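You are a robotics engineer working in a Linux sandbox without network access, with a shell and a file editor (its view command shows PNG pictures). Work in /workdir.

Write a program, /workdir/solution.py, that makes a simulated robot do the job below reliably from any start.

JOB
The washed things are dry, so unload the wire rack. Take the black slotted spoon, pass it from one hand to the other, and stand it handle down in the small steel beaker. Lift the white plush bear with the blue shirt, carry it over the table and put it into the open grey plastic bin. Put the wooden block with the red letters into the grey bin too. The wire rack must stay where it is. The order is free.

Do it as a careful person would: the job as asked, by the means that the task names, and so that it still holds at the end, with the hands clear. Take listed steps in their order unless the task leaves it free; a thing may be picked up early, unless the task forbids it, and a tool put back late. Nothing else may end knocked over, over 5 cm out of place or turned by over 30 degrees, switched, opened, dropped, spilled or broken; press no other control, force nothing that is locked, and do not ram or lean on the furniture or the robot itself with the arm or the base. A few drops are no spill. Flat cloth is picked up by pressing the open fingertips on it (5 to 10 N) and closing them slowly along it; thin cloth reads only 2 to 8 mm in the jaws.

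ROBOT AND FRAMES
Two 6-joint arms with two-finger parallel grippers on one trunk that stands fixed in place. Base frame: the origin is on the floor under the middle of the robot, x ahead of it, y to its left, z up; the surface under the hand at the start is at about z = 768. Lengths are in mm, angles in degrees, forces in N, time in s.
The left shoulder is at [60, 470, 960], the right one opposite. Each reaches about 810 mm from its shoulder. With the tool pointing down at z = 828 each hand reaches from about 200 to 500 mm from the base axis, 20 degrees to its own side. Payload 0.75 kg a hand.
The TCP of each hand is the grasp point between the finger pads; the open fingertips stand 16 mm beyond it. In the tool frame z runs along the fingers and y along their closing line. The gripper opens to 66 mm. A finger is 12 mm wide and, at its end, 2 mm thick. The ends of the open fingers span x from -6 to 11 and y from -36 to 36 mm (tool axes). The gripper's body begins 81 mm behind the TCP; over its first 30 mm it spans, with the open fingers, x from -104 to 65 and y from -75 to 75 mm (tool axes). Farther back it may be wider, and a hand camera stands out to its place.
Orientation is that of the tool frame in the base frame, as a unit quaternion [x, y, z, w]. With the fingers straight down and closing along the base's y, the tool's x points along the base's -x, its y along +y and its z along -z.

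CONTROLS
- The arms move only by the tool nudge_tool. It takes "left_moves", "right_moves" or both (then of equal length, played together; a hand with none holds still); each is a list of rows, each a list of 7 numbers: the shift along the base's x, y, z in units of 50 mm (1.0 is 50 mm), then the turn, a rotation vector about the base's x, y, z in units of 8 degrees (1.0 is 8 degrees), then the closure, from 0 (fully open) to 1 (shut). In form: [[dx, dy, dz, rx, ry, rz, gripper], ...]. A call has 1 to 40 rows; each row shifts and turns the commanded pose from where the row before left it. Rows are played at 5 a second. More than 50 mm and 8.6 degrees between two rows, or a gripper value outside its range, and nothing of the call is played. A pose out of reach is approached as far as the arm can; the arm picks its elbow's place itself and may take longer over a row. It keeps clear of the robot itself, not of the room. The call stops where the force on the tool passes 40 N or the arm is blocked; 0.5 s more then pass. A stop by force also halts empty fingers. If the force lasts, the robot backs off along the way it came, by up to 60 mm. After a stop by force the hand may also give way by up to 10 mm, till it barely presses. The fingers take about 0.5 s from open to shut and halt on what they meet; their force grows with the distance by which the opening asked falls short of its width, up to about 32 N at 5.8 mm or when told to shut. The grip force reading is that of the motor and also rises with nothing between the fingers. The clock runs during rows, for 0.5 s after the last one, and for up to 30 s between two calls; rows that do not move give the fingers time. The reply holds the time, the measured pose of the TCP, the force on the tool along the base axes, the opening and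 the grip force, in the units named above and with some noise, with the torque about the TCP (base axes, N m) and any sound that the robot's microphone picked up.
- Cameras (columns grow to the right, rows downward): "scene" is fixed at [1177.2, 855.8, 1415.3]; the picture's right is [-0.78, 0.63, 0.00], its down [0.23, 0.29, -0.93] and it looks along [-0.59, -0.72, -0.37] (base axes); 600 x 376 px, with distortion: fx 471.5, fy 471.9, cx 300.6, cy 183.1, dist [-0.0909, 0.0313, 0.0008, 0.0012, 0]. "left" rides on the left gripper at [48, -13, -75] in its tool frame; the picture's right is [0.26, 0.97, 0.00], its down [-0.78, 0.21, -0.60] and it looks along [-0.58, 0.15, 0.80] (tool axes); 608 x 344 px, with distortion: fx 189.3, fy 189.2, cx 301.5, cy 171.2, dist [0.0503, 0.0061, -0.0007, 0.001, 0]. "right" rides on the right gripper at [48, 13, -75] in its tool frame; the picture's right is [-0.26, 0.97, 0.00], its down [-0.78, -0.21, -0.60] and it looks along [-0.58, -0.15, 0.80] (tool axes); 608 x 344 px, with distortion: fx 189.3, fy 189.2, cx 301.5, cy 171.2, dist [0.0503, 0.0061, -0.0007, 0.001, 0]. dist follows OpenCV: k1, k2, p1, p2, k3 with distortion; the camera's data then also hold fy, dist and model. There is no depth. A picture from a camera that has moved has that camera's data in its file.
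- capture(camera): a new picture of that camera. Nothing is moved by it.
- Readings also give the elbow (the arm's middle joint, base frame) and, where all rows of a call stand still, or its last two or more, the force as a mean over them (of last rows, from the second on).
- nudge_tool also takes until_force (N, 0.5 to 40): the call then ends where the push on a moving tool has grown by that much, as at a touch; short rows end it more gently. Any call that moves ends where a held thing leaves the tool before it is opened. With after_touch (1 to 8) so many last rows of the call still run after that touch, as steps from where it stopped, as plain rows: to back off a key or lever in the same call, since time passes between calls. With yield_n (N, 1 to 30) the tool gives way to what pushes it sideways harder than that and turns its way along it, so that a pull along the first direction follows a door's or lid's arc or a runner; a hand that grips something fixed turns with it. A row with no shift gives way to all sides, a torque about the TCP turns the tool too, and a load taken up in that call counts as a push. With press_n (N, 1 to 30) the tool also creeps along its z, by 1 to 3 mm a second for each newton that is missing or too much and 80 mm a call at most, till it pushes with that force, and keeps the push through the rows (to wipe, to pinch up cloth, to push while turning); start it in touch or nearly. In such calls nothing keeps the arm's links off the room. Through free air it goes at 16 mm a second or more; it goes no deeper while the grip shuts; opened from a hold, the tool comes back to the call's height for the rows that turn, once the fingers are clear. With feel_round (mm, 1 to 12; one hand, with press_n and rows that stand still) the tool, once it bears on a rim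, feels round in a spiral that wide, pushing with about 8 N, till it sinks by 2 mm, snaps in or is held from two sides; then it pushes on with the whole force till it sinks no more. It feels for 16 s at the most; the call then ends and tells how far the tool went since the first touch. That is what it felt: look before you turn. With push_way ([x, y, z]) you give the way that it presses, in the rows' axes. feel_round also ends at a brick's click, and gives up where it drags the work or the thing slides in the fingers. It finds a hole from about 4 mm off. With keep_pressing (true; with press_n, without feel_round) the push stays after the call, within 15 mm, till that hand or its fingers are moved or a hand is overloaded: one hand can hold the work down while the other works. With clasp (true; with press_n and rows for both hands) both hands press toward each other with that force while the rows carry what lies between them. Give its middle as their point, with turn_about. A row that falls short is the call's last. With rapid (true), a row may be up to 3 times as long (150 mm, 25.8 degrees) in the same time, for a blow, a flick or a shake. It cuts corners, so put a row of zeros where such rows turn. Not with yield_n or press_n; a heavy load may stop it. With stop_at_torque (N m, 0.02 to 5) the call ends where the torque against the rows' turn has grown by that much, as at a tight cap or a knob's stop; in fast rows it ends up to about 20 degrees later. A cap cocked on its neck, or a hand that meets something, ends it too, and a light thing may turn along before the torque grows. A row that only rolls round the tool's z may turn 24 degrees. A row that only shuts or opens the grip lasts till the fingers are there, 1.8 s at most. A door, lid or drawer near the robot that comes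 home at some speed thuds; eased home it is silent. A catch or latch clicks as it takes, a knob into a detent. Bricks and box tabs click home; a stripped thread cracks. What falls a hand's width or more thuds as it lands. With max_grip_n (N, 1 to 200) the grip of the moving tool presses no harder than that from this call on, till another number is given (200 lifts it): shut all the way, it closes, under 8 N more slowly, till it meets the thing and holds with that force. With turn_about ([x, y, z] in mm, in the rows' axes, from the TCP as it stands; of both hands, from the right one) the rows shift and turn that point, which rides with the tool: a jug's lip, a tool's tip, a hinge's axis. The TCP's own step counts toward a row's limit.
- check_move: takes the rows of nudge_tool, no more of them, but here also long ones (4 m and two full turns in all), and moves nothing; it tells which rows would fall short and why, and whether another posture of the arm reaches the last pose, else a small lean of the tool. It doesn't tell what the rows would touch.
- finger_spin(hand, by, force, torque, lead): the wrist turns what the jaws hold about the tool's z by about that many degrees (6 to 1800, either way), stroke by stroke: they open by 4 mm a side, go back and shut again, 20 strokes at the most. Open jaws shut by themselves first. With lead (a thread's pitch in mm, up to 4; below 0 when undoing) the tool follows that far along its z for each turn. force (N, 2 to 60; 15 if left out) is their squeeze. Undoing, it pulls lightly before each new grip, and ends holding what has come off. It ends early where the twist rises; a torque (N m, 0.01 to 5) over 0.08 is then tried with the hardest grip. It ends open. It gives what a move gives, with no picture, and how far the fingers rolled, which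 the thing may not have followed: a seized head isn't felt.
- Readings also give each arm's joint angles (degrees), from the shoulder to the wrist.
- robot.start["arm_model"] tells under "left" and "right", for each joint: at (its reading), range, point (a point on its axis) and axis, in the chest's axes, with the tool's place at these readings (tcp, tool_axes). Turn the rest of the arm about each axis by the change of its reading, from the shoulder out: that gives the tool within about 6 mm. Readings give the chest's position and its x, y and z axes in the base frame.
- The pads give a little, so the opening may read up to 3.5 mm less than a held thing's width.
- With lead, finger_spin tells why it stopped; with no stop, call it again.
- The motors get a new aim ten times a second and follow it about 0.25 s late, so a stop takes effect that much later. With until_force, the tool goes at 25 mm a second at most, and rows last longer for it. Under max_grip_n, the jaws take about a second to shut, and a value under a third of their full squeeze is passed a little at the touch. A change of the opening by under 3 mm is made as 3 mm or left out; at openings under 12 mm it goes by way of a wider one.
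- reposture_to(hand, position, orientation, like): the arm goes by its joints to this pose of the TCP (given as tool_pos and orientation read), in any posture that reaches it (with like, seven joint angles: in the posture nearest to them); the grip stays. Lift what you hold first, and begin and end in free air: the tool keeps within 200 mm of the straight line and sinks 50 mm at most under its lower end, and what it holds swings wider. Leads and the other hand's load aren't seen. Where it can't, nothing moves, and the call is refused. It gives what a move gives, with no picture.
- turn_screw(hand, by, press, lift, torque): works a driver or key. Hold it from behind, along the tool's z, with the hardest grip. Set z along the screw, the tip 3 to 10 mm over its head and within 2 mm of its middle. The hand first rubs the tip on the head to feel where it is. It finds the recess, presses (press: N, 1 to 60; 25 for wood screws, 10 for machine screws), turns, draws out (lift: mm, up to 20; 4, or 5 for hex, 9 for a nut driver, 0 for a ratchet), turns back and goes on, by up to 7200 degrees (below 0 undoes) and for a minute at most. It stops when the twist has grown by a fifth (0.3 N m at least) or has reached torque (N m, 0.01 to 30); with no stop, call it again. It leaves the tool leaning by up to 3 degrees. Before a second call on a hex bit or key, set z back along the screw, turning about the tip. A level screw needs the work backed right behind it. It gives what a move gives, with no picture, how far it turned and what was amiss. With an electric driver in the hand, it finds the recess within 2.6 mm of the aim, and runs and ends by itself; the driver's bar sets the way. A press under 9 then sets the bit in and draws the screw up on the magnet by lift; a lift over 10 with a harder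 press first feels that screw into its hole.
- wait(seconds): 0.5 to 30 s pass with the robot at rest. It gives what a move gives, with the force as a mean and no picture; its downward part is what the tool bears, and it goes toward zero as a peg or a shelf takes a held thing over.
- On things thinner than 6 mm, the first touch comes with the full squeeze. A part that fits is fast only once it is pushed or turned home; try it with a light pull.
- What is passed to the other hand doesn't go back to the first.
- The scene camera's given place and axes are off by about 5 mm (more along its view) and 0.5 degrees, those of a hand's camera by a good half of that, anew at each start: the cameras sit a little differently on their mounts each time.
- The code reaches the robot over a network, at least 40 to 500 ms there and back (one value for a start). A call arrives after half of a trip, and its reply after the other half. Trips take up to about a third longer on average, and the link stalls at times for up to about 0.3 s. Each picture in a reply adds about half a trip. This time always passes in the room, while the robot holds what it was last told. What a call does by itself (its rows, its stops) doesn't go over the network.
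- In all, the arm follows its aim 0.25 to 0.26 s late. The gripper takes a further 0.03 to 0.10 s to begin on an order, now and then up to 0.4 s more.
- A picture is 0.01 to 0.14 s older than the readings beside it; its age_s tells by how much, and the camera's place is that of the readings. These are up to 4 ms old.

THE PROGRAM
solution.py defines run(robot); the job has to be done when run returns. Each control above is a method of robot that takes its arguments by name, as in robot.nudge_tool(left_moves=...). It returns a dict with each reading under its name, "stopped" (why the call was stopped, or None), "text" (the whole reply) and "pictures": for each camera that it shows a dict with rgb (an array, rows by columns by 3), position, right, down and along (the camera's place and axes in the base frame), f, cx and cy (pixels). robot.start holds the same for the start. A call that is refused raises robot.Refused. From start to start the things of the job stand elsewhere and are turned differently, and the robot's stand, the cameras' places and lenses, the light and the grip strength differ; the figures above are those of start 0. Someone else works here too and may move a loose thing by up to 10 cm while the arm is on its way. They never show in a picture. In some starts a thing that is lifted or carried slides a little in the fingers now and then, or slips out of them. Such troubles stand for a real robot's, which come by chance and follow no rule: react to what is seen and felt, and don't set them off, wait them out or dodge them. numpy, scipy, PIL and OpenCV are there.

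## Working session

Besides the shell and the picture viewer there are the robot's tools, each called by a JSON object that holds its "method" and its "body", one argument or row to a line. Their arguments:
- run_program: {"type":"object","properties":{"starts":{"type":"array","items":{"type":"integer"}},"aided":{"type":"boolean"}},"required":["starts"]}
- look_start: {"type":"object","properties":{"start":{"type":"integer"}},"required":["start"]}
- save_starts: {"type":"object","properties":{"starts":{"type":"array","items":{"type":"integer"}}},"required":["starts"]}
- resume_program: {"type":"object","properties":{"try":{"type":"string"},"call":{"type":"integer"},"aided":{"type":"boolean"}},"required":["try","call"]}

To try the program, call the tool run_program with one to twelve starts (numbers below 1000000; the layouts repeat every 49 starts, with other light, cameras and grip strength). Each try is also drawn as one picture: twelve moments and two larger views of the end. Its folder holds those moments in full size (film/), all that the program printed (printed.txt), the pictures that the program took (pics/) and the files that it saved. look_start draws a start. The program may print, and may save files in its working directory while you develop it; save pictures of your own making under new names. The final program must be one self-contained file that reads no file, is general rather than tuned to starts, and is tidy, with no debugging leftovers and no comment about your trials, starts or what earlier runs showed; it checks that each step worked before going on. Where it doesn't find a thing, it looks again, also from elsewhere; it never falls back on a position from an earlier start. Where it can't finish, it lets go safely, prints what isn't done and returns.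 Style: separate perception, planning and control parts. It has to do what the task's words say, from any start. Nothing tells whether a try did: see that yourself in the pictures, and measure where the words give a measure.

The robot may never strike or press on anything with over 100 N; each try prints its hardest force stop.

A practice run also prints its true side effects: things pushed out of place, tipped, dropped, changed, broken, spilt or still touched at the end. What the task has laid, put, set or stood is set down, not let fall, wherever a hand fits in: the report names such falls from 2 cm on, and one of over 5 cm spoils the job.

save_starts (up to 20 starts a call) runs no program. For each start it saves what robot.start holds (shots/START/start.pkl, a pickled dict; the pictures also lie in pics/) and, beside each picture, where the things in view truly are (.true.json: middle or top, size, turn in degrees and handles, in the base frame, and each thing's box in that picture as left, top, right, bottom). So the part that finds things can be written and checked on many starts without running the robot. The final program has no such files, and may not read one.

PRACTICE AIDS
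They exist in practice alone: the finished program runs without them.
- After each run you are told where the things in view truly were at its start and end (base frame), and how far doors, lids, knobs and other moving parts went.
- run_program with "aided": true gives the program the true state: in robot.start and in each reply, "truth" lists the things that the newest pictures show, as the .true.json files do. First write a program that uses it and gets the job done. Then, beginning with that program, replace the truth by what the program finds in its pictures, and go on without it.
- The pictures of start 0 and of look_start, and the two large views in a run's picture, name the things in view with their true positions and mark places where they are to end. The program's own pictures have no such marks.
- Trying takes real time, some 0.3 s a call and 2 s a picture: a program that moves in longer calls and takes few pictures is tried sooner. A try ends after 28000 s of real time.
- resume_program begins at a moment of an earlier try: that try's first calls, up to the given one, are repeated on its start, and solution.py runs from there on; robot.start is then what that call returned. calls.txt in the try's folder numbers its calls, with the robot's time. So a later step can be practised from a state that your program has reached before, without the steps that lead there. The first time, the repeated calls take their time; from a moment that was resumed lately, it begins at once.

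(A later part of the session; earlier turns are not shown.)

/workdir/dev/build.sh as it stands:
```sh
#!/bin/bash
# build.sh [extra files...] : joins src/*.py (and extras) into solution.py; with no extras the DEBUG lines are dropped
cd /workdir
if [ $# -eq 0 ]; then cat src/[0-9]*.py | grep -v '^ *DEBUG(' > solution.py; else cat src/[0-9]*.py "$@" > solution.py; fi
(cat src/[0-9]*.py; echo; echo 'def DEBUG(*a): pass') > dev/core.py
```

{"method": "run_program", "body": {
  "starts": [12,14,18,19,20,21,23,24,25,26,27,28],
  "aided": true
}}

```text
start 12: the program ran to its end; ended at 194 s after 83 calls; force stops 0; side effects: block red was dropped, not set down; letter block was let fall 10 cm into its place; picture: runs/039_start12/film.png
truly, at the start (base frame, mm): slotted spoon middle [291.0, -96.0, 779.0], turned -84.0 degrees; steel beaker top [451.0, 217.0, 771.0], turned 116.0 degrees; plush toy middle [476.0, -174.0, 802.0]; grey toy bin top [354.0, -395.0, 772.0], turned -179.0 degrees; letter block middle [482.0, -35.0, 785.0], turned -90.0 degrees; steel beaker middle [451.0, 217.0, 818.0], turned 116.0 degrees; wire rack middle [422.0, -115.0, 823.0], turned -91.0 degrees; grey toy bin middle [354.0, -395.0, 805.0], turned -179.0 degrees
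truly, at the end (base frame, mm): slotted spoon middle [291.0, -96.0, 779.0], turned -84.0 degrees; steel beaker top [451.0, 217.0, 771.0], turned 116.0 degrees; plush toy middle [366.0, -388.0, 801.0]; letter block middle [354.0, -271.0, 785.0], turned -178.0 degrees; grey toy bin middle [354.0, -395.0, 805.0], turned -180.0 degrees; steel beaker middle [451.0, 217.0, 818.0], turned 116.0 degrees; wire rack middle [422.0, -115.0, 823.0], turned -91.0 degrees
truly, parts that move: latch of network plug A turns from 0 (shut) to 4 (open) degrees: -0 at the start, -0 to -0 on the way, -0 at the end
    FAULT drop block right [ 363.8 -268.   919.7]
[59] after 0 [363.0, -246.0, 789.0] 90.0 101
[74] Trouble: the block has slipped out of the right hand
[83] Trouble: the right hand has no room or reach to take the block
[83] GAVE UP after 1

start 14: the program ran to its end; ended at 287 s after 125 calls; force stops 0; side effects: block red was dropped, not set down; letter block was let fall 13 cm into its place; picture: runs/039_start14/film.png
truly, at the start (base frame, mm): slotted spoon middle [291.0, -146.0, 779.0], turned -84.0 degrees; steel beaker top [448.0, 190.0, 771.0], turned -153.0 degrees; plush toy middle [476.0, -224.0, 802.0]; grey toy bin top [534.0, -492.0, 772.0], turned -78.0 degrees; letter block middle [482.0, -85.0, 785.0], turned -90.0 degrees; wire rack middle [422.0, -165.0, 823.0], turned -91.0 degrees; steel beaker middle [448.0, 190.0, 818.0], turned -153.0 degrees
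truly, at the end (base frame, mm): slotted spoon middle [292.0, -165.0, 780.0], turned -80.0 degrees; steel beaker top [448.0, 190.0, 771.0], turned -153.0 degrees; plush toy middle [530.0, -481.0, 802.0]; letter block middle [598.0, -229.0, 785.0], turned 20.0 degrees; wire rack middle [422.0, -165.0, 823.0], turned -91.0 degrees; steel beaker middle [448.0, 190.0, 818.0], turned -153.0 degrees; grey toy bin middle [534.0, -492.0, 805.0], turned -78.0 degrees
truly, parts that move: latch of network plug A turns from 0 (shut) to 4 (open) degrees: -0 at the start, -0 to -0 on the way, -0 at the end
    FAULT drop block right [ 434.7 -237.5  903.9]
    [56] text: heard: thud
[57] after 0 [481.0, -84.0, 785.0] -95.0 90
    FAULT drop block right [ 393.4 -129.7  918.1]
[80] after 1 [376.0, -80.0, 785.0] 153.0 90
    FAULT drop block right [ 446.  -283.2  925.8]
    [111] text: heard: thud
[112] after 2 [598.0, -229.0, 785.0] 20.0 180
[119] Trouble: the right hand has no room or reach to take the block
[125] Trouble: the right hand has no room or reach to take the block
[125] final False

start 18: the program ran to its end; ended at 411 s after 189 calls; force stops 0; side effects: none; picture: runs/039_start18/film.png
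truly, at the start (base frame, mm): slotted spoon middle [291.0, -96.0, 779.0], turned -84.0 degrees; steel beaker top [456.0, 104.0, 771.0], turned -152.0 degrees; plush toy middle [476.0, -174.0, 802.0]; grey toy bin top [335.0, -489.0, 772.0], turned 92.0 degrees; letter block middle [482.0, -35.0, 785.0], turned -90.0 degrees; steel beaker middle [456.0, 104.0, 818.0], turned -152.0 degrees; wire rack middle [422.0, -115.0, 823.0], turned -91.0 degrees; grey toy bin middle [335.0, -489.0, 805.0], turned 92.0 degrees
truly, at the end (base frame, mm): slotted spoon middle [283.0, -87.0, 778.0], turned -69.0 degrees; steel beaker top [456.0, 104.0, 771.0], turned -152.0 degrees; plush toy middle [332.0, -474.0, 801.0]; grey toy bin top [335.0, -489.0, 772.0], turned 92.0 degrees; letter block middle [311.0, -576.0, 789.0], turned 91.0 degrees; grey toy bin middle [335.0, -489.0, 805.0], turned 92.0 degrees; wire rack middle [422.0, -115.0, 823.0], turned -91.0 degrees; steel beaker middle [456.0, 104.0, 818.0], turned -152.0 degrees
    FAULT drop block right [ 349.5 -343.3  929.1]
    [56] text: heard: thud
[57] after 0 [362.0, -133.0, 788.0] -84.0 89
    FAULT drop block right [ 357.9 -136.2  928. ]
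    [76] text: heard: thud
[77] after 1 [358.0, -92.0, 789.0] -91.0 89
    FAULT drop block right [ 381.1 -314.9  935.2]
    [97] text: heard: thud
[98] after 2 [388.0, -321.0, 785.0] 174.0 90
    [109] TRUTH letter block [388.0, -321.0, 785.0] -> [417.0, -312.0, 785.0] 17.0 90
    FAULT drop block right [ 358.4 -296.5  927.9]
    [133] text: heard: thud
[134] after 3 [382.0, -272.0, 785.0] 171.0 90
    FAULT drop block right [ 353.1 -332.   935.6]
    [158] text: heard: thud
[159] after 4 [379.0, -141.0, 790.0] -6.0 73
[189] final True

start 19: the program ran to its end; ended at 404 s after 182 calls; force stops 0; side effects: none; picture: runs/039_start19/film.png
truly, at the start (base frame, mm): slotted spoon middle [341.0, -46.0, 779.0], turned -84.0 degrees; steel beaker top [532.0, 281.0, 771.0], turned -99.0 degrees; plush toy middle [526.0, -124.0, 802.0]; grey toy bin top [472.0, -423.0, 772.0], turned 46.0 degrees; letter block middle [532.0, 15.0, 785.0], turned -90.0 degrees; wire rack middle [472.0, -65.0, 823.0], turned -91.0 degrees; steel beaker middle [532.0, 281.0, 818.0], turned -99.0 degrees; grey toy bin middle [472.0, -423.0, 805.0], turned 46.0 degrees
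truly, at the end (base frame, mm): slotted spoon middle [340.0, -45.0, 779.0], turned -84.0 degrees; steel beaker top [532.0, 281.0, 771.0], turned -99.0 degrees; plush toy middle [482.0, -414.0, 801.0]; letter block middle [381.0, -455.0, 789.0], turned -50.0 degrees; wire rack middle [474.0, -63.0, 823.0], turned -91.0 degrees; grey toy bin middle [469.0, -422.0, 805.0], turned 46.0 degrees; steel beaker middle [532.0, 281.0, 818.0], turned -99.0 degrees
truly, parts that move: latch of network plug A turns from 0 (shut) to 4 (open) degrees: -0 at the start, -0 to -0 on the way, -0 at the end
    FAULT drop block right [ 480.9 -138.2  920.8]
    [57] text: heard: thud
[58] after 0 [493.0, -87.0, 794.0] 106.0 100
    FAULT drop block right [ 500.4 -266.5  891.1]
    [81] text: heard: thud
[82] after 1 [556.0, -158.0, 792.0] 179.0 71
    FAULT drop block right [ 542.  -166.6  938. ]
    [103] text: heard: thud
[104] after 2 [502.0, -191.0, 789.0] 90.0 77
    FAULT drop block right [ 481.5 -182.3  917.2]
    [127] text: heard: thud
[128] after 3 [466.0, -95.0, 794.0] 0.0 89
    FAULT drop block right [ 459.1 -210.7  912.2]
[147] after 4 [403.0, -183.0, 791.0] 41.0 102
[182] final True

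start 20: the program ran to its end; ended at 432 s after 188 calls; force stops 0; side effects: none; picture: runs/039_start20/film.png
truly, at the start (base frame, mm): slotted spoon middle [291.0, -146.0, 779.0], turned -84.0 degrees; steel beaker top [387.0, 164.0, 771.0], turned -80.0 degrees; plush toy middle [476.0, -224.0, 802.0]; grey toy bin top [536.0, -536.0, 772.0], turned 96.0 degrees; letter block middle [482.0, -85.0, 785.0], turned -90.0 degrees; steel beaker middle [387.0, 164.0, 818.0], turned -80.0 degrees; wire rack middle [422.0, -165.0, 823.0], turned -91.0 degrees; grey toy bin middle [536.0, -536.0, 805.0], turned 96.0 degrees
truly, at the end (base frame, mm): slotted spoon middle [284.0, -155.0, 779.0], turned -123.0 degrees; steel beaker top [387.0, 164.0, 771.0], turned -80.0 degrees; plush toy middle [540.0, -517.0, 802.0]; letter block middle [507.0, -617.0, 789.0], turned -125.0 degrees; grey toy bin middle [534.0, -536.0, 805.0], turned 96.0 degrees; wire rack middle [419.0, -165.0, 823.0], turned -93.0 degrees; steel beaker middle [387.0, 164.0, 818.0], turned -80.0 degrees
truly, parts that move: latch of network plug A turns from 0 (shut) to 4 (open) degrees: -0 at the start, -0 to -0 on the way, -0 at the end
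    FAULT drop block right [ 444.4 -290.1  930.8]
    [59] text: heard: thud
[60] after 0 [455.0, -298.0, 788.0] 90.0 101
    FAULT drop block right [ 477.2 -289.   912.3]
[81] after 1 [484.0, -250.0, 785.0] -89.0 0
    FAULT drop block right [ 367.4 -121.4  915. ]
[104] after 2 [396.0, -118.0, 794.0] -23.0 78
    FAULT drop block right [ 450.  -325.   910.1]
[127] after 3 [389.0, -210.0, 794.0] 19.0 65
    FAULT drop block right [ 451.6 -302.1  916.6]
    [148] text: heard: thud
[149] after 4 [490.0, -353.0, 785.0] 26.0 90
[156] Trouble: the right hand has no room or reach to take the block
[188] final True

start 21: the program ran to its end; ended at 431 s after 179 calls; force stops 0; side effects: none; picture: runs/039_start21/film.png
truly, at the start (base frame, mm): slotted spoon middle [291.0, -46.0, 779.0], turned -84.0 degrees; steel beaker top [477.0, 204.0, 771.0], turned 35.0 degrees; plush toy middle [476.0, -124.0, 802.0]; grey toy bin top [341.0, -390.0, 772.0], turned -176.0 degrees; letter block middle [482.0, 15.0, 785.0], turned -90.0 degrees; wire rack middle [422.0, -65.0, 823.0], turned -91.0 degrees; steel beaker middle [477.0, 204.0, 818.0], turned 35.0 degrees; grey toy bin middle [341.0, -390.0, 805.0], turned -176.0 degrees
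truly, at the end (base frame, mm): slotted spoon middle [287.0, -45.0, 779.0], turned -84.0 degrees; steel beaker top [477.0, 204.0, 771.0], turned 35.0 degrees; plush toy middle [350.0, -377.0, 801.0]; letter block middle [240.0, -410.0, 789.0], turned -179.0 degrees; grey toy bin middle [340.0, -390.0, 805.0], turned -176.0 degrees; wire rack middle [417.0, -66.0, 823.0], turned -93.0 degrees; steel beaker middle [477.0, 204.0, 818.0], turned 35.0 degrees
truly, parts that move: latch of network plug A turns from 0 (shut) to 4 (open) degrees: -0 at the start, -0 to -0 on the way, -0 at the end
    FAULT drop block right [ 376.7 -129.   923. ]
    [54] text: heard: thud
[55] after 0 [379.0, -246.0, 785.0] 68.0 0
    FAULT drop block right [ 367.7 -115.5  928.3]
    [74] text: heard: thud
[75] after 1 [356.0, -138.0, 785.0] 35.0 90
    FAULT drop block right [ 407.3 -112.7  929.6]
    [97] text: heard: thud
[98] after 2 [421.0, -119.0, 792.0] 89.0 38
    FAULT drop block right [ 422.7 -103.1  930.6]
    [117] text: heard: thud
[118] after 3 [476.0, -134.0, 785.0] 107.0 90
    FAULT drop block right [394.  -54.6 927.9]
    [138] text: heard: thud
[139] after 4 [447.0, -66.0, 790.0] 96.0 157
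[179] final True

start 23: the program ran to its end; ended at 279 s after 111 calls; force stops 0; side effects: block red is still touched; block red was dropped, not set down; letter block was let fall 12 cm into its place; picture: runs/039_start23/film.png
truly, at the start (base frame, mm): slotted spoon middle [291.0, -46.0, 779.0], turned -84.0 degrees; steel beaker top [375.0, 233.0, 771.0], turned 18.0 degrees; plush toy middle [476.0, -124.0, 802.0]; grey toy bin top [370.0, -498.0, 772.0], turned -39.0 degrees; letter block middle [482.0, 15.0, 785.0], turned -90.0 degrees; steel beaker middle [375.0, 233.0, 818.0], turned 18.0 degrees; wire rack middle [422.0, -65.0, 823.0], turned -91.0 degrees; grey toy bin middle [370.0, -498.0, 805.0], turned -39.0 degrees
truly, at the end (base frame, mm): slotted spoon middle [291.0, -46.0, 779.0], turned -84.0 degrees; steel beaker top [375.0, 233.0, 771.0], turned 18.0 degrees; plush toy middle [387.0, -500.0, 801.0]; letter block middle [390.0, -116.0, 791.0], turned 116.0 degrees; wire rack middle [422.0, -65.0, 823.0], turned -91.0 degrees; steel beaker middle [375.0, 233.0, 818.0], turned 18.0 degrees; grey toy bin middle [370.0, -498.0, 805.0], turned -39.0 degrees
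    FAULT drop block right [ 450.5 -217.2  938.2]
[57] after 0 [386.0, -116.0, 791.0] 121.0 155
[87] Trouble: the block doesn't stay in view
[111] Trouble: something keeps the right hand from the block
[111] final False

start 24: the program ran to its end; ended at 370 s after 175 calls; force stops 0; side effects: none; picture: runs/039_start24/film.png
truly, at the start (base frame, mm): slotted spoon middle [291.0, -96.0, 779.0], turned -84.0 degrees; steel beaker top [495.0, 174.0, 771.0], turned -105.0 degrees; plush toy middle [476.0, -174.0, 802.0]; grey toy bin top [518.0, -463.0, 772.0], turned -48.0 degrees; letter block middle [482.0, -35.0, 785.0], turned -90.0 degrees; wire rack middle [422.0, -115.0, 823.0], turned -91.0 degrees; steel beaker middle [495.0, 174.0, 818.0], turned -105.0 degrees; grey toy bin middle [518.0, -463.0, 805.0], turned -48.0 degrees
truly, at the end (base frame, mm): slotted spoon middle [291.0, -96.0, 779.0], turned -84.0 degrees; steel beaker top [495.0, 174.0, 771.0], turned -105.0 degrees; plush toy middle [512.0, -479.0, 801.0]; letter block middle [461.0, -385.0, 789.0], turned 121.0 degrees; grey toy bin middle [518.0, -463.0, 805.0], turned -48.0 degrees; wire rack middle [421.0, -115.0, 823.0], turned -92.0 degrees; steel beaker middle [495.0, 174.0, 818.0], turned -105.0 degrees
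truly, parts that move: latch of network plug A turns from 0 (shut) to 4 (open) degrees: -0 at the start, -0 to -0 on the way, -0 at the end
    FAULT drop block right [ 447.1 -189.9  924.3]
    [58] text: heard: thud
[59] after 0 [426.0, -198.0, 796.0] 16.0 90
    FAULT drop block right [ 457.2 -213.5  905.3]
    [80] text: heard: thud
[81] after 1 [441.0, -243.0, 794.0] 0.0 94
    FAULT drop block right [ 397.8 -117.9  925.9]
    [101] text: heard: thud
[102] after 2 [337.0, -164.0, 792.0] 27.0 101
    FAULT drop block right [ 434.6 -180.6  931.2]
    [120] text: heard: thud
[121] after 3 [467.0, -207.0, 785.0] 30.0 90
    FAULT drop block right [ 421.9 -199.4  907.4]
    [139] text: heard: thud
[140] after 4 [412.0, -244.0, 795.0] 0.0 88
[175] final True

start 25: the program ran to its end; ended at 233 s after 98 calls; force stops 0; side effects: none; picture: runs/039_start25/film.png
truly, at the start (base frame, mm): slotted spoon middle [291.0, -96.0, 779.0], turned -84.0 degrees; steel beaker top [441.0, 255.0, 771.0], turned 150.0 degrees; plush toy middle [476.0, -174.0, 802.0]; grey toy bin top [359.0, -518.0, 772.0], turned 156.0 degrees; letter block middle [482.0, -35.0, 785.0], turned -90.0 degrees; wire rack middle [422.0, -115.0, 823.0], turned -91.0 degrees; steel beaker middle [441.0, 255.0, 818.0], turned 150.0 degrees; grey toy bin middle [359.0, -518.0, 805.0], turned 156.0 degrees
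truly, at the end (base frame, mm): slotted spoon middle [292.0, -96.0, 779.0], turned -85.0 degrees; steel beaker top [441.0, 255.0, 771.0], turned 150.0 degrees; plush toy middle [378.0, -504.0, 801.0]; letter block middle [272.0, -502.0, 789.0], turned 156.0 degrees; grey toy bin middle [359.0, -518.0, 805.0], turned 156.0 degrees; wire rack middle [426.0, -115.0, 823.0], turned -90.0 degrees
truly, parts that move: latch of network plug A turns from 0 (shut) to 4 (open) degrees: -0 at the start, -0 to -0 on the way, -0 at the end
    FAULT drop block right [ 408.  -194.9  924.6]
    [57] text: heard: thud
[58] after 0 [492.0, -177.0, 785.0] -70.0 180
[98] final True

start 26: the program ran to its end; ended at 335 s after 146 calls; force stops 0; side effects: none; picture: runs/039_start26/film.png
truly, at the start (base frame, mm): slotted spoon middle [291.0, -46.0, 779.0], turned -84.0 degrees; steel beaker top [449.0, 204.0, 771.0], turned -68.0 degrees; plush toy middle [476.0, -124.0, 802.0]; letter block middle [482.0, 15.0, 785.0], turned -90.0 degrees; wire rack middle [422.0, -65.0, 823.0], turned -91.0 degrees; steel beaker middle [449.0, 204.0, 818.0], turned -68.0 degrees
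truly, at the end (base frame, mm): slotted spoon middle [279.0, -43.0, 778.0], turned -94.0 degrees; steel beaker top [449.0, 204.0, 771.0], turned -68.0 degrees; plush toy middle [488.0, -448.0, 801.0]; letter block middle [520.0, -543.0, 789.0], turned -81.0 degrees; grey toy bin middle [493.0, -463.0, 805.0], turned 101.0 degrees; wire rack middle [422.0, -65.0, 823.0], turned -91.0 degrees; steel beaker middle [449.0, 204.0, 818.0], turned -68.0 degrees
    FAULT drop block right [426.  -31.4 912.1]
    [57] text: heard: thud
[58] after 0 [379.0, 46.0, 790.0] -90.0 105
    FAULT drop block right [ 435.5 -223.7  918. ]
[81] after 1 [473.0, -59.0, 788.0] 149.0 7
    FAULT drop block right [406.  -33.4 908.7]
[104] after 2 [499.0, -44.0, 789.0] 2.0 164
[146] final True

start 27: the program ran to its end; ended at 307 s after 145 calls; force stops 0; side effects: none; picture: runs/039_start27/film.png
truly, at the start (base frame, mm): slotted spoon middle [291.0, -96.0, 779.0], turned -84.0 degrees; steel beaker top [473.0, 233.0, 771.0], turned -164.0 degrees; plush toy middle [476.0, -174.0, 802.0]; grey toy bin top [373.0, -478.0, 772.0], turned -129.0 degrees; letter block middle [482.0, -35.0, 785.0], turned -90.0 degrees; wire rack middle [422.0, -115.0, 823.0], turned -91.0 degrees; steel beaker middle [473.0, 233.0, 818.0], turned -164.0 degrees; grey toy bin middle [373.0, -478.0, 805.0], turned -129.0 degrees
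truly, at the end (base frame, mm): slotted spoon middle [290.0, -95.0, 779.0], turned -84.0 degrees; steel beaker top [473.0, 233.0, 771.0], turned -164.0 degrees; plush toy middle [376.0, -469.0, 802.0]; letter block middle [328.0, -558.0, 789.0], turned 140.0 degrees; grey toy bin middle [373.0, -478.0, 805.0], turned -129.0 degrees; wire rack middle [420.0, -115.0, 823.0], turned -92.0 degrees
truly, parts that move: latch of network plug A turns from 0 (shut) to 4 (open) degrees: -0 at the start, -0 to -0 on the way, -0 at the end
    FAULT drop block right [443.8 -49.9 954.1]
    [59] text: heard: thud
[60] after 0 [477.0, -20.0, 788.0] -135.0 95
    FAULT drop block right [ 416.6 -179.8  951.5]
    [80] text: heard: thud
[81] after 1 [414.0, -186.0, 796.0] -90.0 90
    FAULT drop block right [ 394.  -207.7  922.2]
    [101] text: heard: thud
[102] after 2 [423.0, -238.0, 795.0] 178.0 165
[145] final True

start 28: the program ran to its end; ended at 423 s after 175 calls; force stops 0; side effects: none; picture: runs/039_start28/film.png
truly, at the start (base frame, mm): slotted spoon middle [291.0, -146.0, 779.0], turned -84.0 degrees; steel beaker top [494.0, 97.0, 771.0], turned -74.0 degrees; plush toy middle [476.0, -224.0, 802.0]; grey toy bin top [341.0, -566.0, 772.0], turned -108.0 degrees; letter block middle [482.0, -85.0, 785.0], turned -90.0 degrees; steel beaker middle [494.0, 97.0, 818.0], turned -74.0 degrees; wire rack middle [422.0, -165.0, 823.0], turned -91.0 degrees; grey toy bin middle [341.0, -566.0, 805.0], turned -108.0 degrees
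truly, at the end (base frame, mm): slotted spoon middle [291.0, -146.0, 779.0], turned -84.0 degrees; steel beaker top [494.0, 97.0, 771.0], turned -74.0 degrees; plush toy middle [347.0, -555.0, 802.0]; letter block middle [328.0, -658.0, 789.0], turned 165.0 degrees; grey toy bin middle [341.0, -566.0, 805.0], turned -108.0 degrees; wire rack middle [423.0, -166.0, 823.0], turned -91.0 degrees
truly, parts that move: latch of network plug A turns from 0 (shut) to 4 (open) degrees: -0 at the start, -0 to -0 on the way, -0 at the end
    FAULT drop block right [486.5 -85.1 954.3]
[56] after 0 [476.0, -15.0, 785.0] 134.0 90
    FAULT drop block right [ 379.2 -404.9  925.9]
    [76] text: heard: thud
[77] after 1 [458.0, -375.0, 785.0] 86.0 0
    FAULT drop block right [ 434.4 -239.7  925.5]
    [99] text: heard: thud
[100] after 2 [420.0, -233.0, 792.0] 89.0 54
    FAULT drop block right [ 448.8 -107.1  901.2]
    [122] text: heard: thud
[123] after 3 [494.0, -155.0, 790.0] -126.0 90
    FAULT drop block right [ 390.3 -327.9  976.1]
    [145] text: heard: thud
[146] after 4 [442.0, -203.0, 794.0] 164.0 94
[175] final True
```

```bash
cd /workdir; sed -n '/after 0/,$p' runs/039_start12/debug.txt | cut -c1-170; sed -n '/after 0/,$p' runs/039_start23/debug.txt | cut -c1-170; grep -h "stopped\|Trouble" runs/039*/debug.txt | cut -c1-150
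```

```text
after 0 [363.0, -246.0, 789.0] 90.0 101
  [62 130s] spot block c 0.50 s 0.84 v 1.00 sure [ 348.  -225.6  789.1] err [-8.4 16.3  0.1 20.4]
  [62 130s] second 0.0
  [64 135s] spot block c 0.62 s 0.97 v 1.00 sure [ 356.6 -240.3  787.9] err [ 0.2  1.6 -1.1 19.7]
  [64 135s] second 0.36576634586647766
  [66 143s] spot block c 0.75 s 0.90 v 1.00 sure [ 357.  -242.8  787.9] err [ 0.6 -0.9 -1.1 15.7]
  [66 143s] second 0.6005592115782507
  [66 143s] take the block right cost 2.9 gap 8 [ 45  46  89 -16  66 136] z [ -4 -42 -91]
  [69 158s] confirm block c 0.38 s 0.97 v 1.00 fits [ 357.2 -244.2  787.7] err [ 0.7 -2.4 -1.3 14.4]
  [71 161s] confirm block c 0.34 s 0.90 v 1.00 fits [ 356.7 -245.4  787.3] err [ 0.3 -3.5 -1.7 13.8]
  [72 165s] eased right [-0.2 -0.2 -0.   0.4 -0.2 -0.1] F [2.  3.6 5.6]
  [73 166s] took right width 33.5 [5.  0.  6.5]
    [74] stopped: stopped in row 10 (right hand): the held thing left the tool; the commanded pose is now the measured one
Trouble: the block has slipped out of the right hand
  [79 178s] spot block c 0.52 s 0.85 v 1.00 sure [ 348.  -269.5  790. ] err [ 0.5 -2.6  5.  -1.4]
  [79 178s] second 0.0
  [81 183s] spot block c 0.63 s 1.00 v 1.00 sure [ 348.7 -270.   784.6] err [ 1.2 -3.1 -0.4 -0.8]
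  [81 183s] second 0.3682863392669092
  [83 193s] spot block c 0.63 s 0.99 v 1.00 sure [ 348.3 -269.2  785.3] err [ 0.8 -2.2  0.3  1.1]
  [83 193s] second 0.3545160900392441
Trouble: the right hand has no room or reach to take the block
GAVE UP after 1
cpu 42 s
after 0 [386.0, -116.0, 791.0] 121.0 155
  [60 126s] spot block c 0.34 s 1.00 v 1.00 fits [ 390.8 -125.1  788.3] err [-0.4  0.1 -2.7  3.1]
  [60 126s] second 0.0
  [62 130s] spot block c 0.33 s 0.98 v 1.00 fits [ 393.5 -124.6  789. ] err [ 2.3  0.6 -2.  -3.4]
  [62 130s] second 0.3130542805862187
  [64 137s] spot block c 0.40 s 0.98 v 1.00 fits [ 404.7 -126.7  785.9] err [13.5 -1.4 -5.1 42.2]
  [64 137s] second 0.23716270381903093
  [64 137s] take the block right cost 1.7 gap 10 [ 50  40  73 -11  56 -16] z [ 10  -3 -99]
  [67 146s] confirm block c 0.12 s 0.93 v 1.00 NO [ 403.3 -128.1  786.4] err [12.1 -2.8 -4.6 41.2]
  [69 149s] spot block c 0.32 s 0.85 v 1.00 NO [ 400.5 -145.3  790. ] err [  9.3 -20.   -1.    9.8]
  [69 149s] second 0.0
  [71 156s] spot block c 0.35 s 0.84 v 1.00 fits [ 380.6 -107.4  789.2] err [-10.7  17.9  -1.8   1.2]
  [71 156s] second 0.0
  [73 161s] spot block c 0.37 s 0.83 v 1.00 fits [ 396.5 -109.2  786.4] err [  5.3  16.1  -4.6 -33.2]
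  [73 161s] second 0.22059501357071992
  [73 161s] take the block right cost 0.4 gap 14 [47 33 60  2 69 50] z [-14   1 -99]
  [76 171s] confirm block c 0.28 s 0.91 v 1.00 NO [ 398.1 -112.3  785.8] err [  6.9  13.   -5.2 -33.5]
  [78 174s] spot block c 0.30 s 0.84 v 1.00 NO [ 379.3 -109.4  790.3] err [-11.9  15.9  -0.7 -12.2]
  [78 174s] second 0.0
  [80 181s] spot block c 0.37 s 0.85 v 1.00 fits [ 402.6 -144.7  788.8] err [ 11.4 -19.4  -2.2  12. ]
  [80 181s] second 0.0
  [82 188s] spot block c 0.35 s 0.98 v 1.00 fits [ 403.1 -116.3  781.7] err [ 11.9   9.   -9.3 -44.5]
  [82 188s] second 0.12613860996599446
  [84 197s] spot block c 0.37 s 0.93 v 1.00 fits [ 403.6 -125.8  785.7] err [ 12.4  -0.5  -5.3 -34.9]
  [84 197s] second 0.36473422942476147
  [84 197s] spot spoon c 0.51 s 0.82 v 1.00 fits [303.3 -54.7 780. ] err [ 3.5 -0.2 -1.5 -0. ]
  [84 197s] take the block right cost 1.5 gap 13 [ 54  38  70 -21  60 -21] z [ 20 -15 -97]
  [87 208s] confirm block c 0.13 s 0.94 v 1.00 NO [ 406.5 -126.   785.1] err [ 15.3  -0.7  -5.9 -36.3]
Trouble: the block doesn't stay in view
  [89 211s] spot block c 0.37 s 0.83 v 1.00 fits [ 396.6 -146.1  789.3] err [  5.4 -20.8  -1.7  -9.5]
  [89 211s] second 0.0
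  [91 218s] spot block c 0.37 s 0.82 v 1.00 fits [ 396.8 -148.8  792. ] err [  5.6 -23.5   1.   -8. ]
  [91 218s] second 0.010533584778977199
  [93 226s] spot block c 0.43 s 0.85 v 1.00 fits [ 406.6 -127.   784.8] err [ 15.4  -1.7  -6.2 -33.1]
  [93 226s] second 0.2709425116869658
  [93 226s] spot bin c 0.43 s 0.94 v 1.00 sure [ 375.9 -511.9  843. ] err [ 0.6 -4.6  0.   0.4]
  [93 226s] spot bear c 0.68 s 1.00 v 1.00 sure [ 399.8 -535.4  801.7] err [  7.5 -26.1   0.7 -76.7]
  [93 226s] take the block right cost 1.6 gap 12 [ 54  38  70 -21  59 -23] z [ 20 -14 -97]
  [95 237s] confirm block c 0.15 s 0.90 v 1.00 NO [ 407.  -126.1  784. ] err [ 15.8  -0.9  -7.  -32.1]
  [97 240s] spot block c 0.39 s 0.84 v 1.00 fits [ 396.4 -145.9  789.9] err [  5.2 -20.6  -1.1 -11.9]
  [97 240s] second 0.0
  [99 247s] spot block c 0.38 s 0.83 v 1.00 fits [ 396.6 -147.9  792.8] err [  5.4 -22.6   1.8  -8.3]
  [99 247s] second 0.016690422776630662
  [101 254s] spot block c 0.42 s 0.85 v 1.00 fits [ 406.2 -126.3  785.1] err [ 15.   -1.   -5.9 -33.8]
  [101 254s] second 0.24936590004155623
  [101 254s] spot bin c 0.42 s 0.96 v 1.00 sure [ 375.8 -513.5  843. ] err [ 0.5 -6.2  0.   0.7]
  [101 254s] spot bear c 0.68 s 1.00 v 1.00 sure [ 399.6 -535.5  801.4] err [  7.3 -26.2   0.4 -76.2]
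  [101 254s] take the block right cost 1.5 gap 13 [ 54  38  70 -21  60 -22] z [ 20 -15 -97]
  [103 264s] confirm block c 0.19 s 0.89 v 1.00 NO [ 406.6 -125.5  784.6] err [ 15.4  -0.2  -6.4 -31.7]
  [107 269s] confirm block c 0.09 s 0.85 v 1.00 NO [ 407.6 -126.5  785.4] err [ 16.4  -1.3  -5.6 -34.1]
    [108] stopped: stopped in row 6 (right hand): the force on the tool changed by as much as was asked; the commanded pose now lies on the row's line, as far along as t
    [110] stopped: stopped in row 4 (right hand): the force on the tool changed by as much as was asked; the commanded pose now lies on the row's line, as far along as t
  [111 279s] eased right [ 2.9 -1.8  0.7  0.3 13.5 26.6] F [-3.   0.2 18.6]
Trouble: something keeps the right hand from the block
final False
cpu 78 s
    [74] stopped: stopped in row 10 (right hand): the held thing left the tool; the commanded pose is now the measured one
Trouble: the block has slipped out of the right hand
Trouble: the right hand has no room or reach to take the block
Trouble: the right hand has no room or reach to take the block
Trouble: the right hand has no room or reach to take the block
Trouble: the right hand has no room or reach to take the block
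    [48] stopped: stopped in row 2 (right hand): the force on the tool changed by as much as was asked; the commanded pose now lies on the row's line,
Trouble: the block doesn't stay in view
    [108] stopped: stopped in row 6 (right hand): the force on the tool changed by as much as was asked; the commanded pose now lies on the row's line
    [110] stopped: stopped in row 4 (right hand): the force on the tool changed by as much as was asked; the commanded pose now lies on the row's line
Trouble: something keeps the right hand from the block
    [125] stopped: stopped in row 7 (right hand): the force on the tool changed by as much as was asked; the commanded pose now lies on the row's line
    [52] stopped: stopped in row 3 (right hand): the force on the tool changed by as much as was asked; the commanded pose now lies on the row's line,
```

```bash
cd /workdir; dev/build.sh dev/logwrap.py
```

```text
(no output)
```

{"method": "run_program", "body": {
  "starts": [3001,3002,3003,3004,3005,3006,3007,3008,3009,3010,3011,3012],
  "aided": true
}}

```text
start 3001: the program ran to its end; ended at 260 s after 111 calls; force stops 0; side effects: none; picture: runs/040_start3001/film.png
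truly, at the start (base frame, mm): slotted spoon middle [291.0, -96.0, 779.0], turned -84.0 degrees; steel beaker top [451.0, 217.0, 771.0], turned 116.0 degrees; plush toy middle [476.0, -174.0, 802.0]; grey toy bin top [354.0, -395.0, 772.0], turned -179.0 degrees; letter block middle [482.0, -35.0, 785.0], turned -90.0 degrees; wire rack middle [422.0, -115.0, 823.0], turned -91.0 degrees; grey toy bin middle [354.0, -395.0, 805.0], turned -179.0 degrees; steel beaker middle [451.0, 217.0, 818.0], turned 116.0 degrees
truly, at the end (base frame, mm): slotted spoon middle [431.0, 224.0, 868.0], turned 59.0 degrees; steel beaker top [451.0, 217.0, 771.0], turned 116.0 degrees; plush toy middle [365.0, -377.0, 801.0]; steel beaker middle [451.0, 217.0, 818.0], turned 116.0 degrees; wire rack middle [422.0, -115.0, 823.0], turned -91.0 degrees; latch of network plug A middle [759.0, 293.0, 782.0], turned to -0.0 degrees (shut 0.0, open 4.0); network plug A middle [761.0, 293.0, 774.0], turned 110.0 degrees
truly, parts that move: latch of network plug A turns from 0 (shut) to 4 (open) degrees: -0 at the start, -0 to -0 on the way, -0 at the end
[111] All done.

start 3002: the program ran to its end; ended at 251 s after 113 calls; force stops 0; side effects: none; picture: runs/040_start3002/film.png
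truly, at the start (base frame, mm): slotted spoon middle [291.0, -96.0, 779.0], turned -84.0 degrees; steel beaker top [471.0, 103.0, 771.0], turned -152.0 degrees; plush toy middle [476.0, -174.0, 802.0]; grey toy bin top [406.0, -511.0, 772.0], turned -73.0 degrees; letter block middle [482.0, -35.0, 785.0], turned -90.0 degrees; steel beaker middle [471.0, 103.0, 818.0], turned -152.0 degrees; wire rack middle [422.0, -115.0, 823.0], turned -91.0 degrees
truly, at the end (base frame, mm): slotted spoon middle [461.0, 118.0, 871.0], turned 172.0 degrees; steel beaker top [471.0, 103.0, 771.0], turned -152.0 degrees; plush toy middle [398.0, -528.0, 802.0]; steel beaker middle [471.0, 103.0, 818.0], turned -152.0 degrees; wire rack middle [422.0, -115.0, 823.0], turned -91.0 degrees; network plug A middle [761.0, 293.0, 774.0], turned 110.0 degrees
truly, parts that move: latch of network plug A turns from 0 (shut) to 4 (open) degrees: -0 at the start, -0 to -0 on the way, -0 at the end
[113] All done.

start 3003: the program ran to its end; ended at 235 s after 120 calls; force stops 0; side effects: none; picture: runs/040_start3003/film.png
truly, at the start (base frame, mm): slotted spoon middle [291.0, -146.0, 779.0], turned -84.0 degrees; steel beaker top [448.0, 190.0, 771.0], turned -153.0 degrees; plush toy middle [476.0, -224.0, 802.0]; grey toy bin top [534.0, -492.0, 772.0], turned -78.0 degrees; letter block middle [482.0, -85.0, 785.0], turned -90.0 degrees; steel beaker middle [448.0, 190.0, 818.0], turned -153.0 degrees; wire rack middle [422.0, -165.0, 823.0], turned -91.0 degrees; grey toy bin middle [534.0, -492.0, 805.0], turned -78.0 degrees
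truly, at the end (base frame, mm): slotted spoon middle [429.0, 199.0, 868.0], turned 61.0 degrees; steel beaker top [448.0, 190.0, 771.0], turned -153.0 degrees; plush toy middle [534.0, -479.0, 802.0]; letter block middle [560.0, -571.0, 789.0], turned -170.0 degrees; steel beaker middle [448.0, 190.0, 818.0], turned -153.0 degrees; wire rack middle [422.0, -165.0, 823.0], turned -91.0 degrees; latch of network plug A middle [759.0, 243.0, 782.0], turned to -0.0 degrees (shut 0.0, open 4.0); network plug A middle [761.0, 243.0, 774.0], turned 110.0 degrees
truly, parts that move: latch of network plug A turns from 0 (shut) to 4 (open) degrees: -0 at the start, -0 to -0 on the way, -0 at the end
[120] All done.

start 3004: the program ran to its end; ended at 250 s after 117 calls; force stops 0; side effects: none; picture: runs/040_start3004/film.png
truly, at the start (base frame, mm): slotted spoon middle [291.0, -96.0, 779.0], turned -84.0 degrees; steel beaker top [496.0, 195.0, 771.0], turned 10.0 degrees; plush toy middle [476.0, -174.0, 802.0]; grey toy bin top [379.0, -474.0, 772.0], turned 11.0 degrees; letter block middle [482.0, -35.0, 785.0], turned -90.0 degrees; wire rack middle [422.0, -115.0, 823.0], turned -91.0 degrees; steel beaker middle [496.0, 195.0, 818.0], turned 10.0 degrees; grey toy bin middle [379.0, -474.0, 805.0], turned 11.0 degrees
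truly, at the end (base frame, mm): slotted spoon middle [483.0, 198.0, 868.0], turned 46.0 degrees; steel beaker top [501.0, 186.0, 771.0], turned 17.0 degrees; plush toy middle [390.0, -479.0, 801.0]; letter block middle [298.0, -530.0, 789.0], turned 96.0 degrees; steel beaker middle [501.0, 186.0, 818.0], turned 17.0 degrees; wire rack middle [422.0, -115.0, 823.0], turned -91.0 degrees; latch of network plug A middle [760.0, 292.0, 782.0], turned to -0.0 degrees (shut 0.0, open 4.0); network plug A middle [761.0, 293.0, 774.0], turned 110.0 degrees
truly, parts that move: latch of network plug A turns from 0 (shut) to 4 (open) degrees: -0 at the start, -0 to -0 on the way, -0 at the end
    [109] TRUTH steel beaker [498.0, 192.0, 818.0] -> [501.0, 186.0, 818.0] 17.0 0
[117] All done.

start 3005: the program ran to its end; ended at 257 s after 118 calls; force stops 0; side effects: none; picture: runs/040_start3005/film.png
truly, at the start (base frame, mm): slotted spoon middle [341.0, -96.0, 779.0], turned -84.0 degrees; steel beaker top [413.0, 142.0, 771.0], turned -33.0 degrees; plush toy middle [526.0, -174.0, 802.0]; grey toy bin top [522.0, -527.0, 772.0], turned -153.0 degrees; letter block middle [532.0, -35.0, 785.0], turned -90.0 degrees; steel beaker middle [413.0, 142.0, 818.0], turned -33.0 degrees; wire rack middle [472.0, -115.0, 823.0], turned -91.0 degrees; grey toy bin middle [522.0, -527.0, 805.0], turned -153.0 degrees
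truly, at the end (base frame, mm): slotted spoon middle [394.0, 150.0, 868.0], turned 49.0 degrees; steel beaker top [413.0, 142.0, 771.0], turned -33.0 degrees; plush toy middle [527.0, -504.0, 801.0]; letter block middle [455.0, -587.0, 789.0], turned 117.0 degrees; steel beaker middle [413.0, 142.0, 818.0], turned -33.0 degrees; wire rack middle [472.0, -115.0, 823.0], turned -91.0 degrees
[118] All done.

start 3006: the program ran to its end; ended at 241 s after 113 calls; force stops 0; side effects: none; picture: runs/040_start3006/film.png
truly, at the start (base frame, mm): slotted spoon middle [291.0, -96.0, 779.0], turned -84.0 degrees; steel beaker top [426.0, 132.0, 771.0], turned -98.0 degrees; plush toy middle [476.0, -174.0, 802.0]; grey toy bin top [349.0, -536.0, 772.0], turned 106.0 degrees; letter block middle [482.0, -35.0, 785.0], turned -90.0 degrees; wire rack middle [422.0, -115.0, 823.0], turned -91.0 degrees; steel beaker middle [426.0, 132.0, 818.0], turned -98.0 degrees; grey toy bin middle [349.0, -536.0, 805.0], turned 106.0 degrees
truly, at the end (base frame, mm): slotted spoon middle [405.0, 137.0, 869.0], turned 72.0 degrees; steel beaker top [426.0, 132.0, 771.0], turned -98.0 degrees; plush toy middle [368.0, -547.0, 801.0]; steel beaker middle [426.0, 132.0, 818.0], turned -98.0 degrees; wire rack middle [422.0, -115.0, 823.0], turned -91.0 degrees
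truly, parts that move: latch of network plug A turns from 0 (shut) to 4 (open) degrees: -0 at the start, -0 to -0 on the way, -0 at the end
[113] All done.

start 3007: the program ran to its end; ended at 242 s after 116 calls; force stops 0; side effects: none; picture: runs/040_start3007/film.png
truly, at the start (base frame, mm): slotted spoon middle [291.0, -96.0, 779.0], turned -84.0 degrees; steel beaker top [456.0, 104.0, 771.0], turned -152.0 degrees; plush toy middle [476.0, -174.0, 802.0]; grey toy bin top [335.0, -489.0, 772.0], turned 92.0 degrees; letter block middle [482.0, -35.0, 785.0], turned -90.0 degrees; steel beaker middle [456.0, 104.0, 818.0], turned -152.0 degrees; wire rack middle [422.0, -115.0, 823.0], turned -91.0 degrees; grey toy bin middle [335.0, -489.0, 805.0], turned 92.0 degrees
truly, at the end (base frame, mm): slotted spoon middle [437.0, 113.0, 868.0], turned 53.0 degrees; steel beaker top [456.0, 104.0, 771.0], turned -152.0 degrees; plush toy middle [333.0, -474.0, 802.0]; letter block middle [349.0, -571.0, 789.0], turned 174.0 degrees; steel beaker middle [456.0, 104.0, 818.0], turned -152.0 degrees; wire rack middle [422.0, -115.0, 823.0], turned -91.0 degrees; latch of network plug A middle [760.0, 292.0, 782.0], turned to -0.0 degrees (shut 0.0, open 4.0); network plug A middle [761.0, 293.0, 774.0], turned 110.0 degrees
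truly, parts that move: latch of network plug A turns from 0 (shut) to 4 (open) degrees: -0 at the start, -0 to -0 on the way, -0 at the end
[116] All done.

start 3008: the program ran to its end; ended at 211 s after 113 calls; force stops 0; side effects: none; picture: runs/040_start3008/film.png
truly, at the start (base frame, mm): slotted spoon middle [341.0, -46.0, 779.0], turned -84.0 degrees; steel beaker top [532.0, 281.0, 771.0], turned -99.0 degrees; plush toy middle [526.0, -124.0, 802.0]; grey toy bin top [472.0, -423.0, 772.0], turned 46.0 degrees; letter block middle [532.0, 15.0, 785.0], turned -90.0 degrees; wire rack middle [472.0, -65.0, 823.0], turned -91.0 degrees; steel beaker middle [532.0, 281.0, 818.0], turned -99.0 degrees; grey toy bin middle [472.0, -423.0, 805.0], turned 46.0 degrees
truly, at the end (base frame, mm): slotted spoon middle [511.0, 282.0, 869.0], turned 82.0 degrees; steel beaker top [532.0, 281.0, 771.0], turned -99.0 degrees; plush toy middle [481.0, -417.0, 801.0]; letter block middle [423.0, -492.0, 789.0], turned 125.0 degrees; steel beaker middle [532.0, 281.0, 818.0], turned -99.0 degrees; wire rack middle [472.0, -65.0, 823.0], turned -91.0 degrees; network plug A middle [811.0, 343.0, 774.0], turned 110.0 degrees
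truly, parts that move: latch of network plug A turns from 0 (shut) to 4 (open) degrees: -0 at the start, -0 to -0 on the way, -0 at the end
[113] All done.

start 3009: the program ran to its end; ended at 238 s after 118 calls; force stops 0; side effects: none; picture: runs/040_start3009/film.png
truly, at the start (base frame, mm): slotted spoon middle [291.0, -146.0, 779.0], turned -84.0 degrees; steel beaker top [387.0, 164.0, 771.0], turned -80.0 degrees; plush toy middle [476.0, -224.0, 802.0]; grey toy bin top [536.0, -536.0, 772.0], turned 96.0 degrees; letter block middle [482.0, -85.0, 785.0], turned -90.0 degrees; steel beaker middle [387.0, 164.0, 818.0], turned -80.0 degrees; wire rack middle [422.0, -165.0, 823.0], turned -91.0 degrees; grey toy bin middle [536.0, -536.0, 805.0], turned 96.0 degrees
truly, at the end (base frame, mm): slotted spoon middle [368.0, 173.0, 869.0], turned 76.0 degrees; steel beaker top [387.0, 164.0, 771.0], turned -80.0 degrees; plush toy middle [540.0, -520.0, 802.0]; steel beaker middle [387.0, 164.0, 818.0], turned -80.0 degrees; wire rack middle [422.0, -165.0, 823.0], turned -91.0 degrees
truly, parts that move: latch of network plug A turns from 0 (shut) to 4 (open) degrees: -0 at the start, -0 to -0 on the way, -0 at the end
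[118] All done.

start 3010: the program ran to its end; ended at 221 s after 113 calls; force stops 0; side effects: none; picture: runs/040_start3010/film.png
truly, at the start (base frame, mm): slotted spoon middle [291.0, -46.0, 779.0], turned -84.0 degrees; steel beaker top [477.0, 204.0, 771.0], turned 35.0 degrees; plush toy middle [476.0, -124.0, 802.0]; grey toy bin top [341.0, -390.0, 772.0], turned -176.0 degrees; letter block middle [482.0, 15.0, 785.0], turned -90.0 degrees; wire rack middle [422.0, -65.0, 823.0], turned -91.0 degrees; steel beaker middle [477.0, 204.0, 818.0], turned 35.0 degrees; grey toy bin middle [341.0, -390.0, 805.0], turned -176.0 degrees
truly, at the end (base frame, mm): slotted spoon middle [461.0, 216.0, 870.0], turned 123.0 degrees; steel beaker top [477.0, 204.0, 771.0], turned 35.0 degrees; plush toy middle [346.0, -376.0, 801.0]; letter block middle [254.0, -411.0, 789.0], turned 92.0 degrees; wire rack middle [422.0, -65.0, 823.0], turned -91.0 degrees; steel beaker middle [477.0, 204.0, 818.0], turned 35.0 degrees; network plug A middle [761.0, 343.0, 774.0], turned 110.0 degrees
truly, parts that move: latch of network plug A turns from 0 (shut) to 4 (open) degrees: -0 at the start, -0 to -0 on the way, -0 at the end
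[113] All done.

start 3011: the program ran to its end; ended at 237 s after 117 calls; force stops 0; side effects: none; picture: runs/040_start3011/film.png
truly, at the start (base frame, mm): slotted spoon middle [291.0, -96.0, 779.0], turned -84.0 degrees; steel beaker top [456.0, 124.0, 771.0], turned 2.0 degrees; plush toy middle [476.0, -174.0, 802.0]; grey toy bin top [346.0, -526.0, 772.0], turned -48.0 degrees; letter block middle [482.0, -35.0, 785.0], turned -90.0 degrees; wire rack middle [422.0, -115.0, 823.0], turned -91.0 degrees; steel beaker middle [456.0, 124.0, 818.0], turned 2.0 degrees; grey toy bin middle [346.0, -526.0, 805.0], turned -48.0 degrees
truly, at the end (base frame, mm): slotted spoon middle [443.0, 137.0, 870.0], turned -68.0 degrees; steel beaker top [456.0, 124.0, 771.0], turned 2.0 degrees; plush toy middle [364.0, -525.0, 801.0]; letter block middle [285.0, -472.0, 789.0], turned 43.0 degrees; steel beaker middle [456.0, 124.0, 818.0], turned 2.0 degrees; wire rack middle [422.0, -115.0, 823.0], turned -91.0 degrees
truly, parts that move: latch of network plug A turns from 0 (shut) to 4 (open) degrees: -0 at the start, -0 to -0 on the way, -0 at the end
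[117] All done.

start 3012: the program ran to its end; ended at 245 s after 116 calls; force stops 0; side effects: none; picture: runs/040_start3012/film.png
truly, at the start (base frame, mm): slotted spoon middle [291.0, -46.0, 779.0], turned -84.0 degrees; steel beaker top [375.0, 233.0, 771.0], turned 18.0 degrees; plush toy middle [476.0, -124.0, 802.0]; grey toy bin top [370.0, -498.0, 772.0], turned -39.0 degrees; letter block middle [482.0, 15.0, 785.0], turned -90.0 degrees; steel beaker middle [375.0, 233.0, 818.0], turned 18.0 degrees; wire rack middle [422.0, -65.0, 823.0], turned -91.0 degrees
truly, at the end (base frame, mm): slotted spoon middle [358.0, 246.0, 868.0], turned 45.0 degrees; steel beaker top [375.0, 233.0, 771.0], turned 18.0 degrees; plush toy middle [384.0, -491.0, 801.0]; steel beaker middle [375.0, 233.0, 818.0], turned 18.0 degrees; wire rack middle [422.0, -65.0, 823.0], turned -91.0 degrees
truly, parts that move: latch of network plug A turns from 0 (shut) to 4 (open) degrees: -0 at the start, -0 to -0 on the way, -0 at the end
[116] All done.
```

```bash
cd /workdir; tail -32 runs/040_start3004/debug.txt | cut -c1-200; grep -h "stopped\|Trouble\|rack moved" runs/040*/debug.txt | cut -c1-120 | sort | uniq -c | sort -rn | head -20
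```

```text
    [65] TRUTH letter block [296.0, -525.0, 794.0] -> [298.0, -530.0, 789.0] 96.0 0
  [69 155s] spot block c 0.76 s 0.87 v 1.00 sure [ 278.6 -525.2  784.5] err [ 5.8 -3.1 -4.5 -0.4]
  [72 166s] spot spoon c 0.68 s 0.84 v 1.00 sure [289.4 -88.7 781.8] err [ 5.8 -1.   0.4  0.6]
  [72 166s] spot beaker c 0.97 s 1.00 v 1.00 sure [491.6 195.7 868. ] err [-2.5 -0.4  0.   0. ]
  [72 166s] take the spoon right cost 1.1 gap 12 [  50   38   69    6   65 -146] z [-14   4 -99]
  [75 173s] confirm spoon c 0.63 s 0.82 v 1.00 sure [287.4 -89.1 782.3] err [ 3.9 -1.3  0.8  1.1]
  [77 175s] confirm spoon c 0.71 s 0.82 v 1.00 sure [286.8 -88.9 783.3] err [ 3.4 -1.1  1.7  1. ]
  [78 179s] eased right [-0.2  0.2  0.1 -0.8  0.8 -0.7] F [4.6 2.9 6.1]
  [79 181s] took right width 9.6 [-53.    0.   16.1]
  [79 181s] rise right cost 4.2 gap 4 [  48   48   57    5   87 -144] z [-14   4 -99]
  [80 190s] take the spoon over left cost 0.1 gap 40 [-33  66  98 -97  43  27] z [ 17 -92 -35]
  [84 200s] held spoon c 0.65 s 0.64 v 0.62 fits [406.5  21.2 959.8] err [ 0.8  2.7 -1.8 -4. ] change [-8.6 -5.8  4.7] tip [40.9  0.4 -1.4] tilt 58/60
  [84 200s] held spoon c 0.71 s 0.64 v 0.64 fits [406.7  22.9 959. ] err [ 0.9  4.5 -2.3 -2.6] change [-10.8  -7.8   3.8] tip [40.8 -1.9  3.9] tilt 56/60
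  [87 209s] eased left [ 0.4 -0.1 -0.1  0.6  1.5 -0.8] F [-11.6  10.2   0.2]
  [88 211s] took left width 2.3 [17.3 16.  79. ]
  [92 214s] held spoon c 0.86 s 0.80 v 0.77 fits [405.6  22.6 957.1] err [-0.3  3.1 -2.3 -4.8] change [ 0.5 -0.2 -2.8] tip [ 36.7  29.8 176.3] tilt 56/57
  [92 214s] reach the beaker left cost 0.3 gap 40 [-28  56  69 -14  66  19] z [ 10 -28 -96]
  [97 223s] hint beaker c 0.99 s 1.00 v 1.00 sure [493.6 195.1 868. ] err [-0.6 -0.9  0.   0. ]
  [97 223s] held spoon c 0.91 s 0.73 v 0.74 fits [ 436.4  169.1 1006.8] err [ 1.2  5.  -3.3 92.9] change [-1.3 -1.5 -4.6] tip [ 37.1  30.7 180.1] tilt 6/5
  [99 227s] eased left [ 0.1  0.  -0.3  1.8 -0.8 -0.2] F [-20.3   9.8 -11.2]
  [101 227s] hint beaker c 0.99 s 1.00 v 1.00 sure [492.9 194.6 868. ] err [-1.3 -1.5  0.   0. ]
  [101 227s] held spoon c 0.89 s 0.68 v 0.81 sure [484.8 202.3 990.9] err [  1.7   6.5  -2.1 125.2] change [-0.6  0.8  0.3] tip [ 38.8  32.3 178.4] tilt 6/5
  [104 233s] eased left [ 0.  -0.  -0.   0.8  0.9 -1.1] F [16.2 -8.3  2.7]
  [108 239s] eased left [-0.4 -0.1 -0.1 -1.1 -1.5  1.3] F [-13.2   7.6  -2.8]
    [109] TRUTH steel beaker [498.0, 192.0, 818.0] -> [501.0, 186.0, 818.0] 17.0 0
  [110 243s] eased left [ 0.  -0.1 -0.2 -0.4 -1.1 -0.8] F [ 3.8 -0.8  5.9]
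  [111 243s] hint beaker c 0.98 s 1.00 v 1.00 sure [498.  185.4 868. ] err [-0.9 -1.5  0.   0. ]
    [112] TRUTH slotted spoon [493.0, 186.0, 877.0] -> [483.0, 198.0, 868.0] 46.0 22
  [117 249s] stands spoon c 0.99 s 1.00 v 0.38 fits [473.1 198.7 863.7] err [ -11.1    0.5   -1.3 -158.2]
  [117 249s] second 0.9401624
All done.
cpu 29 s
      1     [99] stopped: stopped in row 3 (left hand): the force on the tool changed by as much as was asked; the commanded pos
      1     [91] stopped: stopped in row 9 (left hand): the force on the tool changed by as much as was asked; the commanded pos
      1     [65] stopped: stopped in row 6 (right hand): the force on the tool changed by as much as was asked; the commanded po
      1     [55] stopped: stopped in row 2 (right hand): the force on the tool changed by as much as was asked; the commanded po
      1     [52] stopped: stopped in row 6 (right hand): the force on the tool changed by as much as was asked; the commanded po
      1     [52] stopped: stopped in row 2 (right hand): the force on the tool changed by as much as was asked; the commanded po
      1     [51] stopped: stopped in row 5 (right hand): the force on the tool changed by as much as was asked; the commanded po
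      1     [50] stopped: stopped in row 2 (right hand): the force on the tool changed by as much as was asked; the commanded po
      1     [49] stopped: stopped in row 2 (right hand): the force on the tool changed by as much as was asked; the commanded po
      1     [47] stopped: stopped in row 6 (right hand): the force on the tool changed by as much as was asked; the commanded po
      1     [47] stopped: stopped in row 3 (right hand): the force on the tool changed by as much as was asked; the commanded po
```

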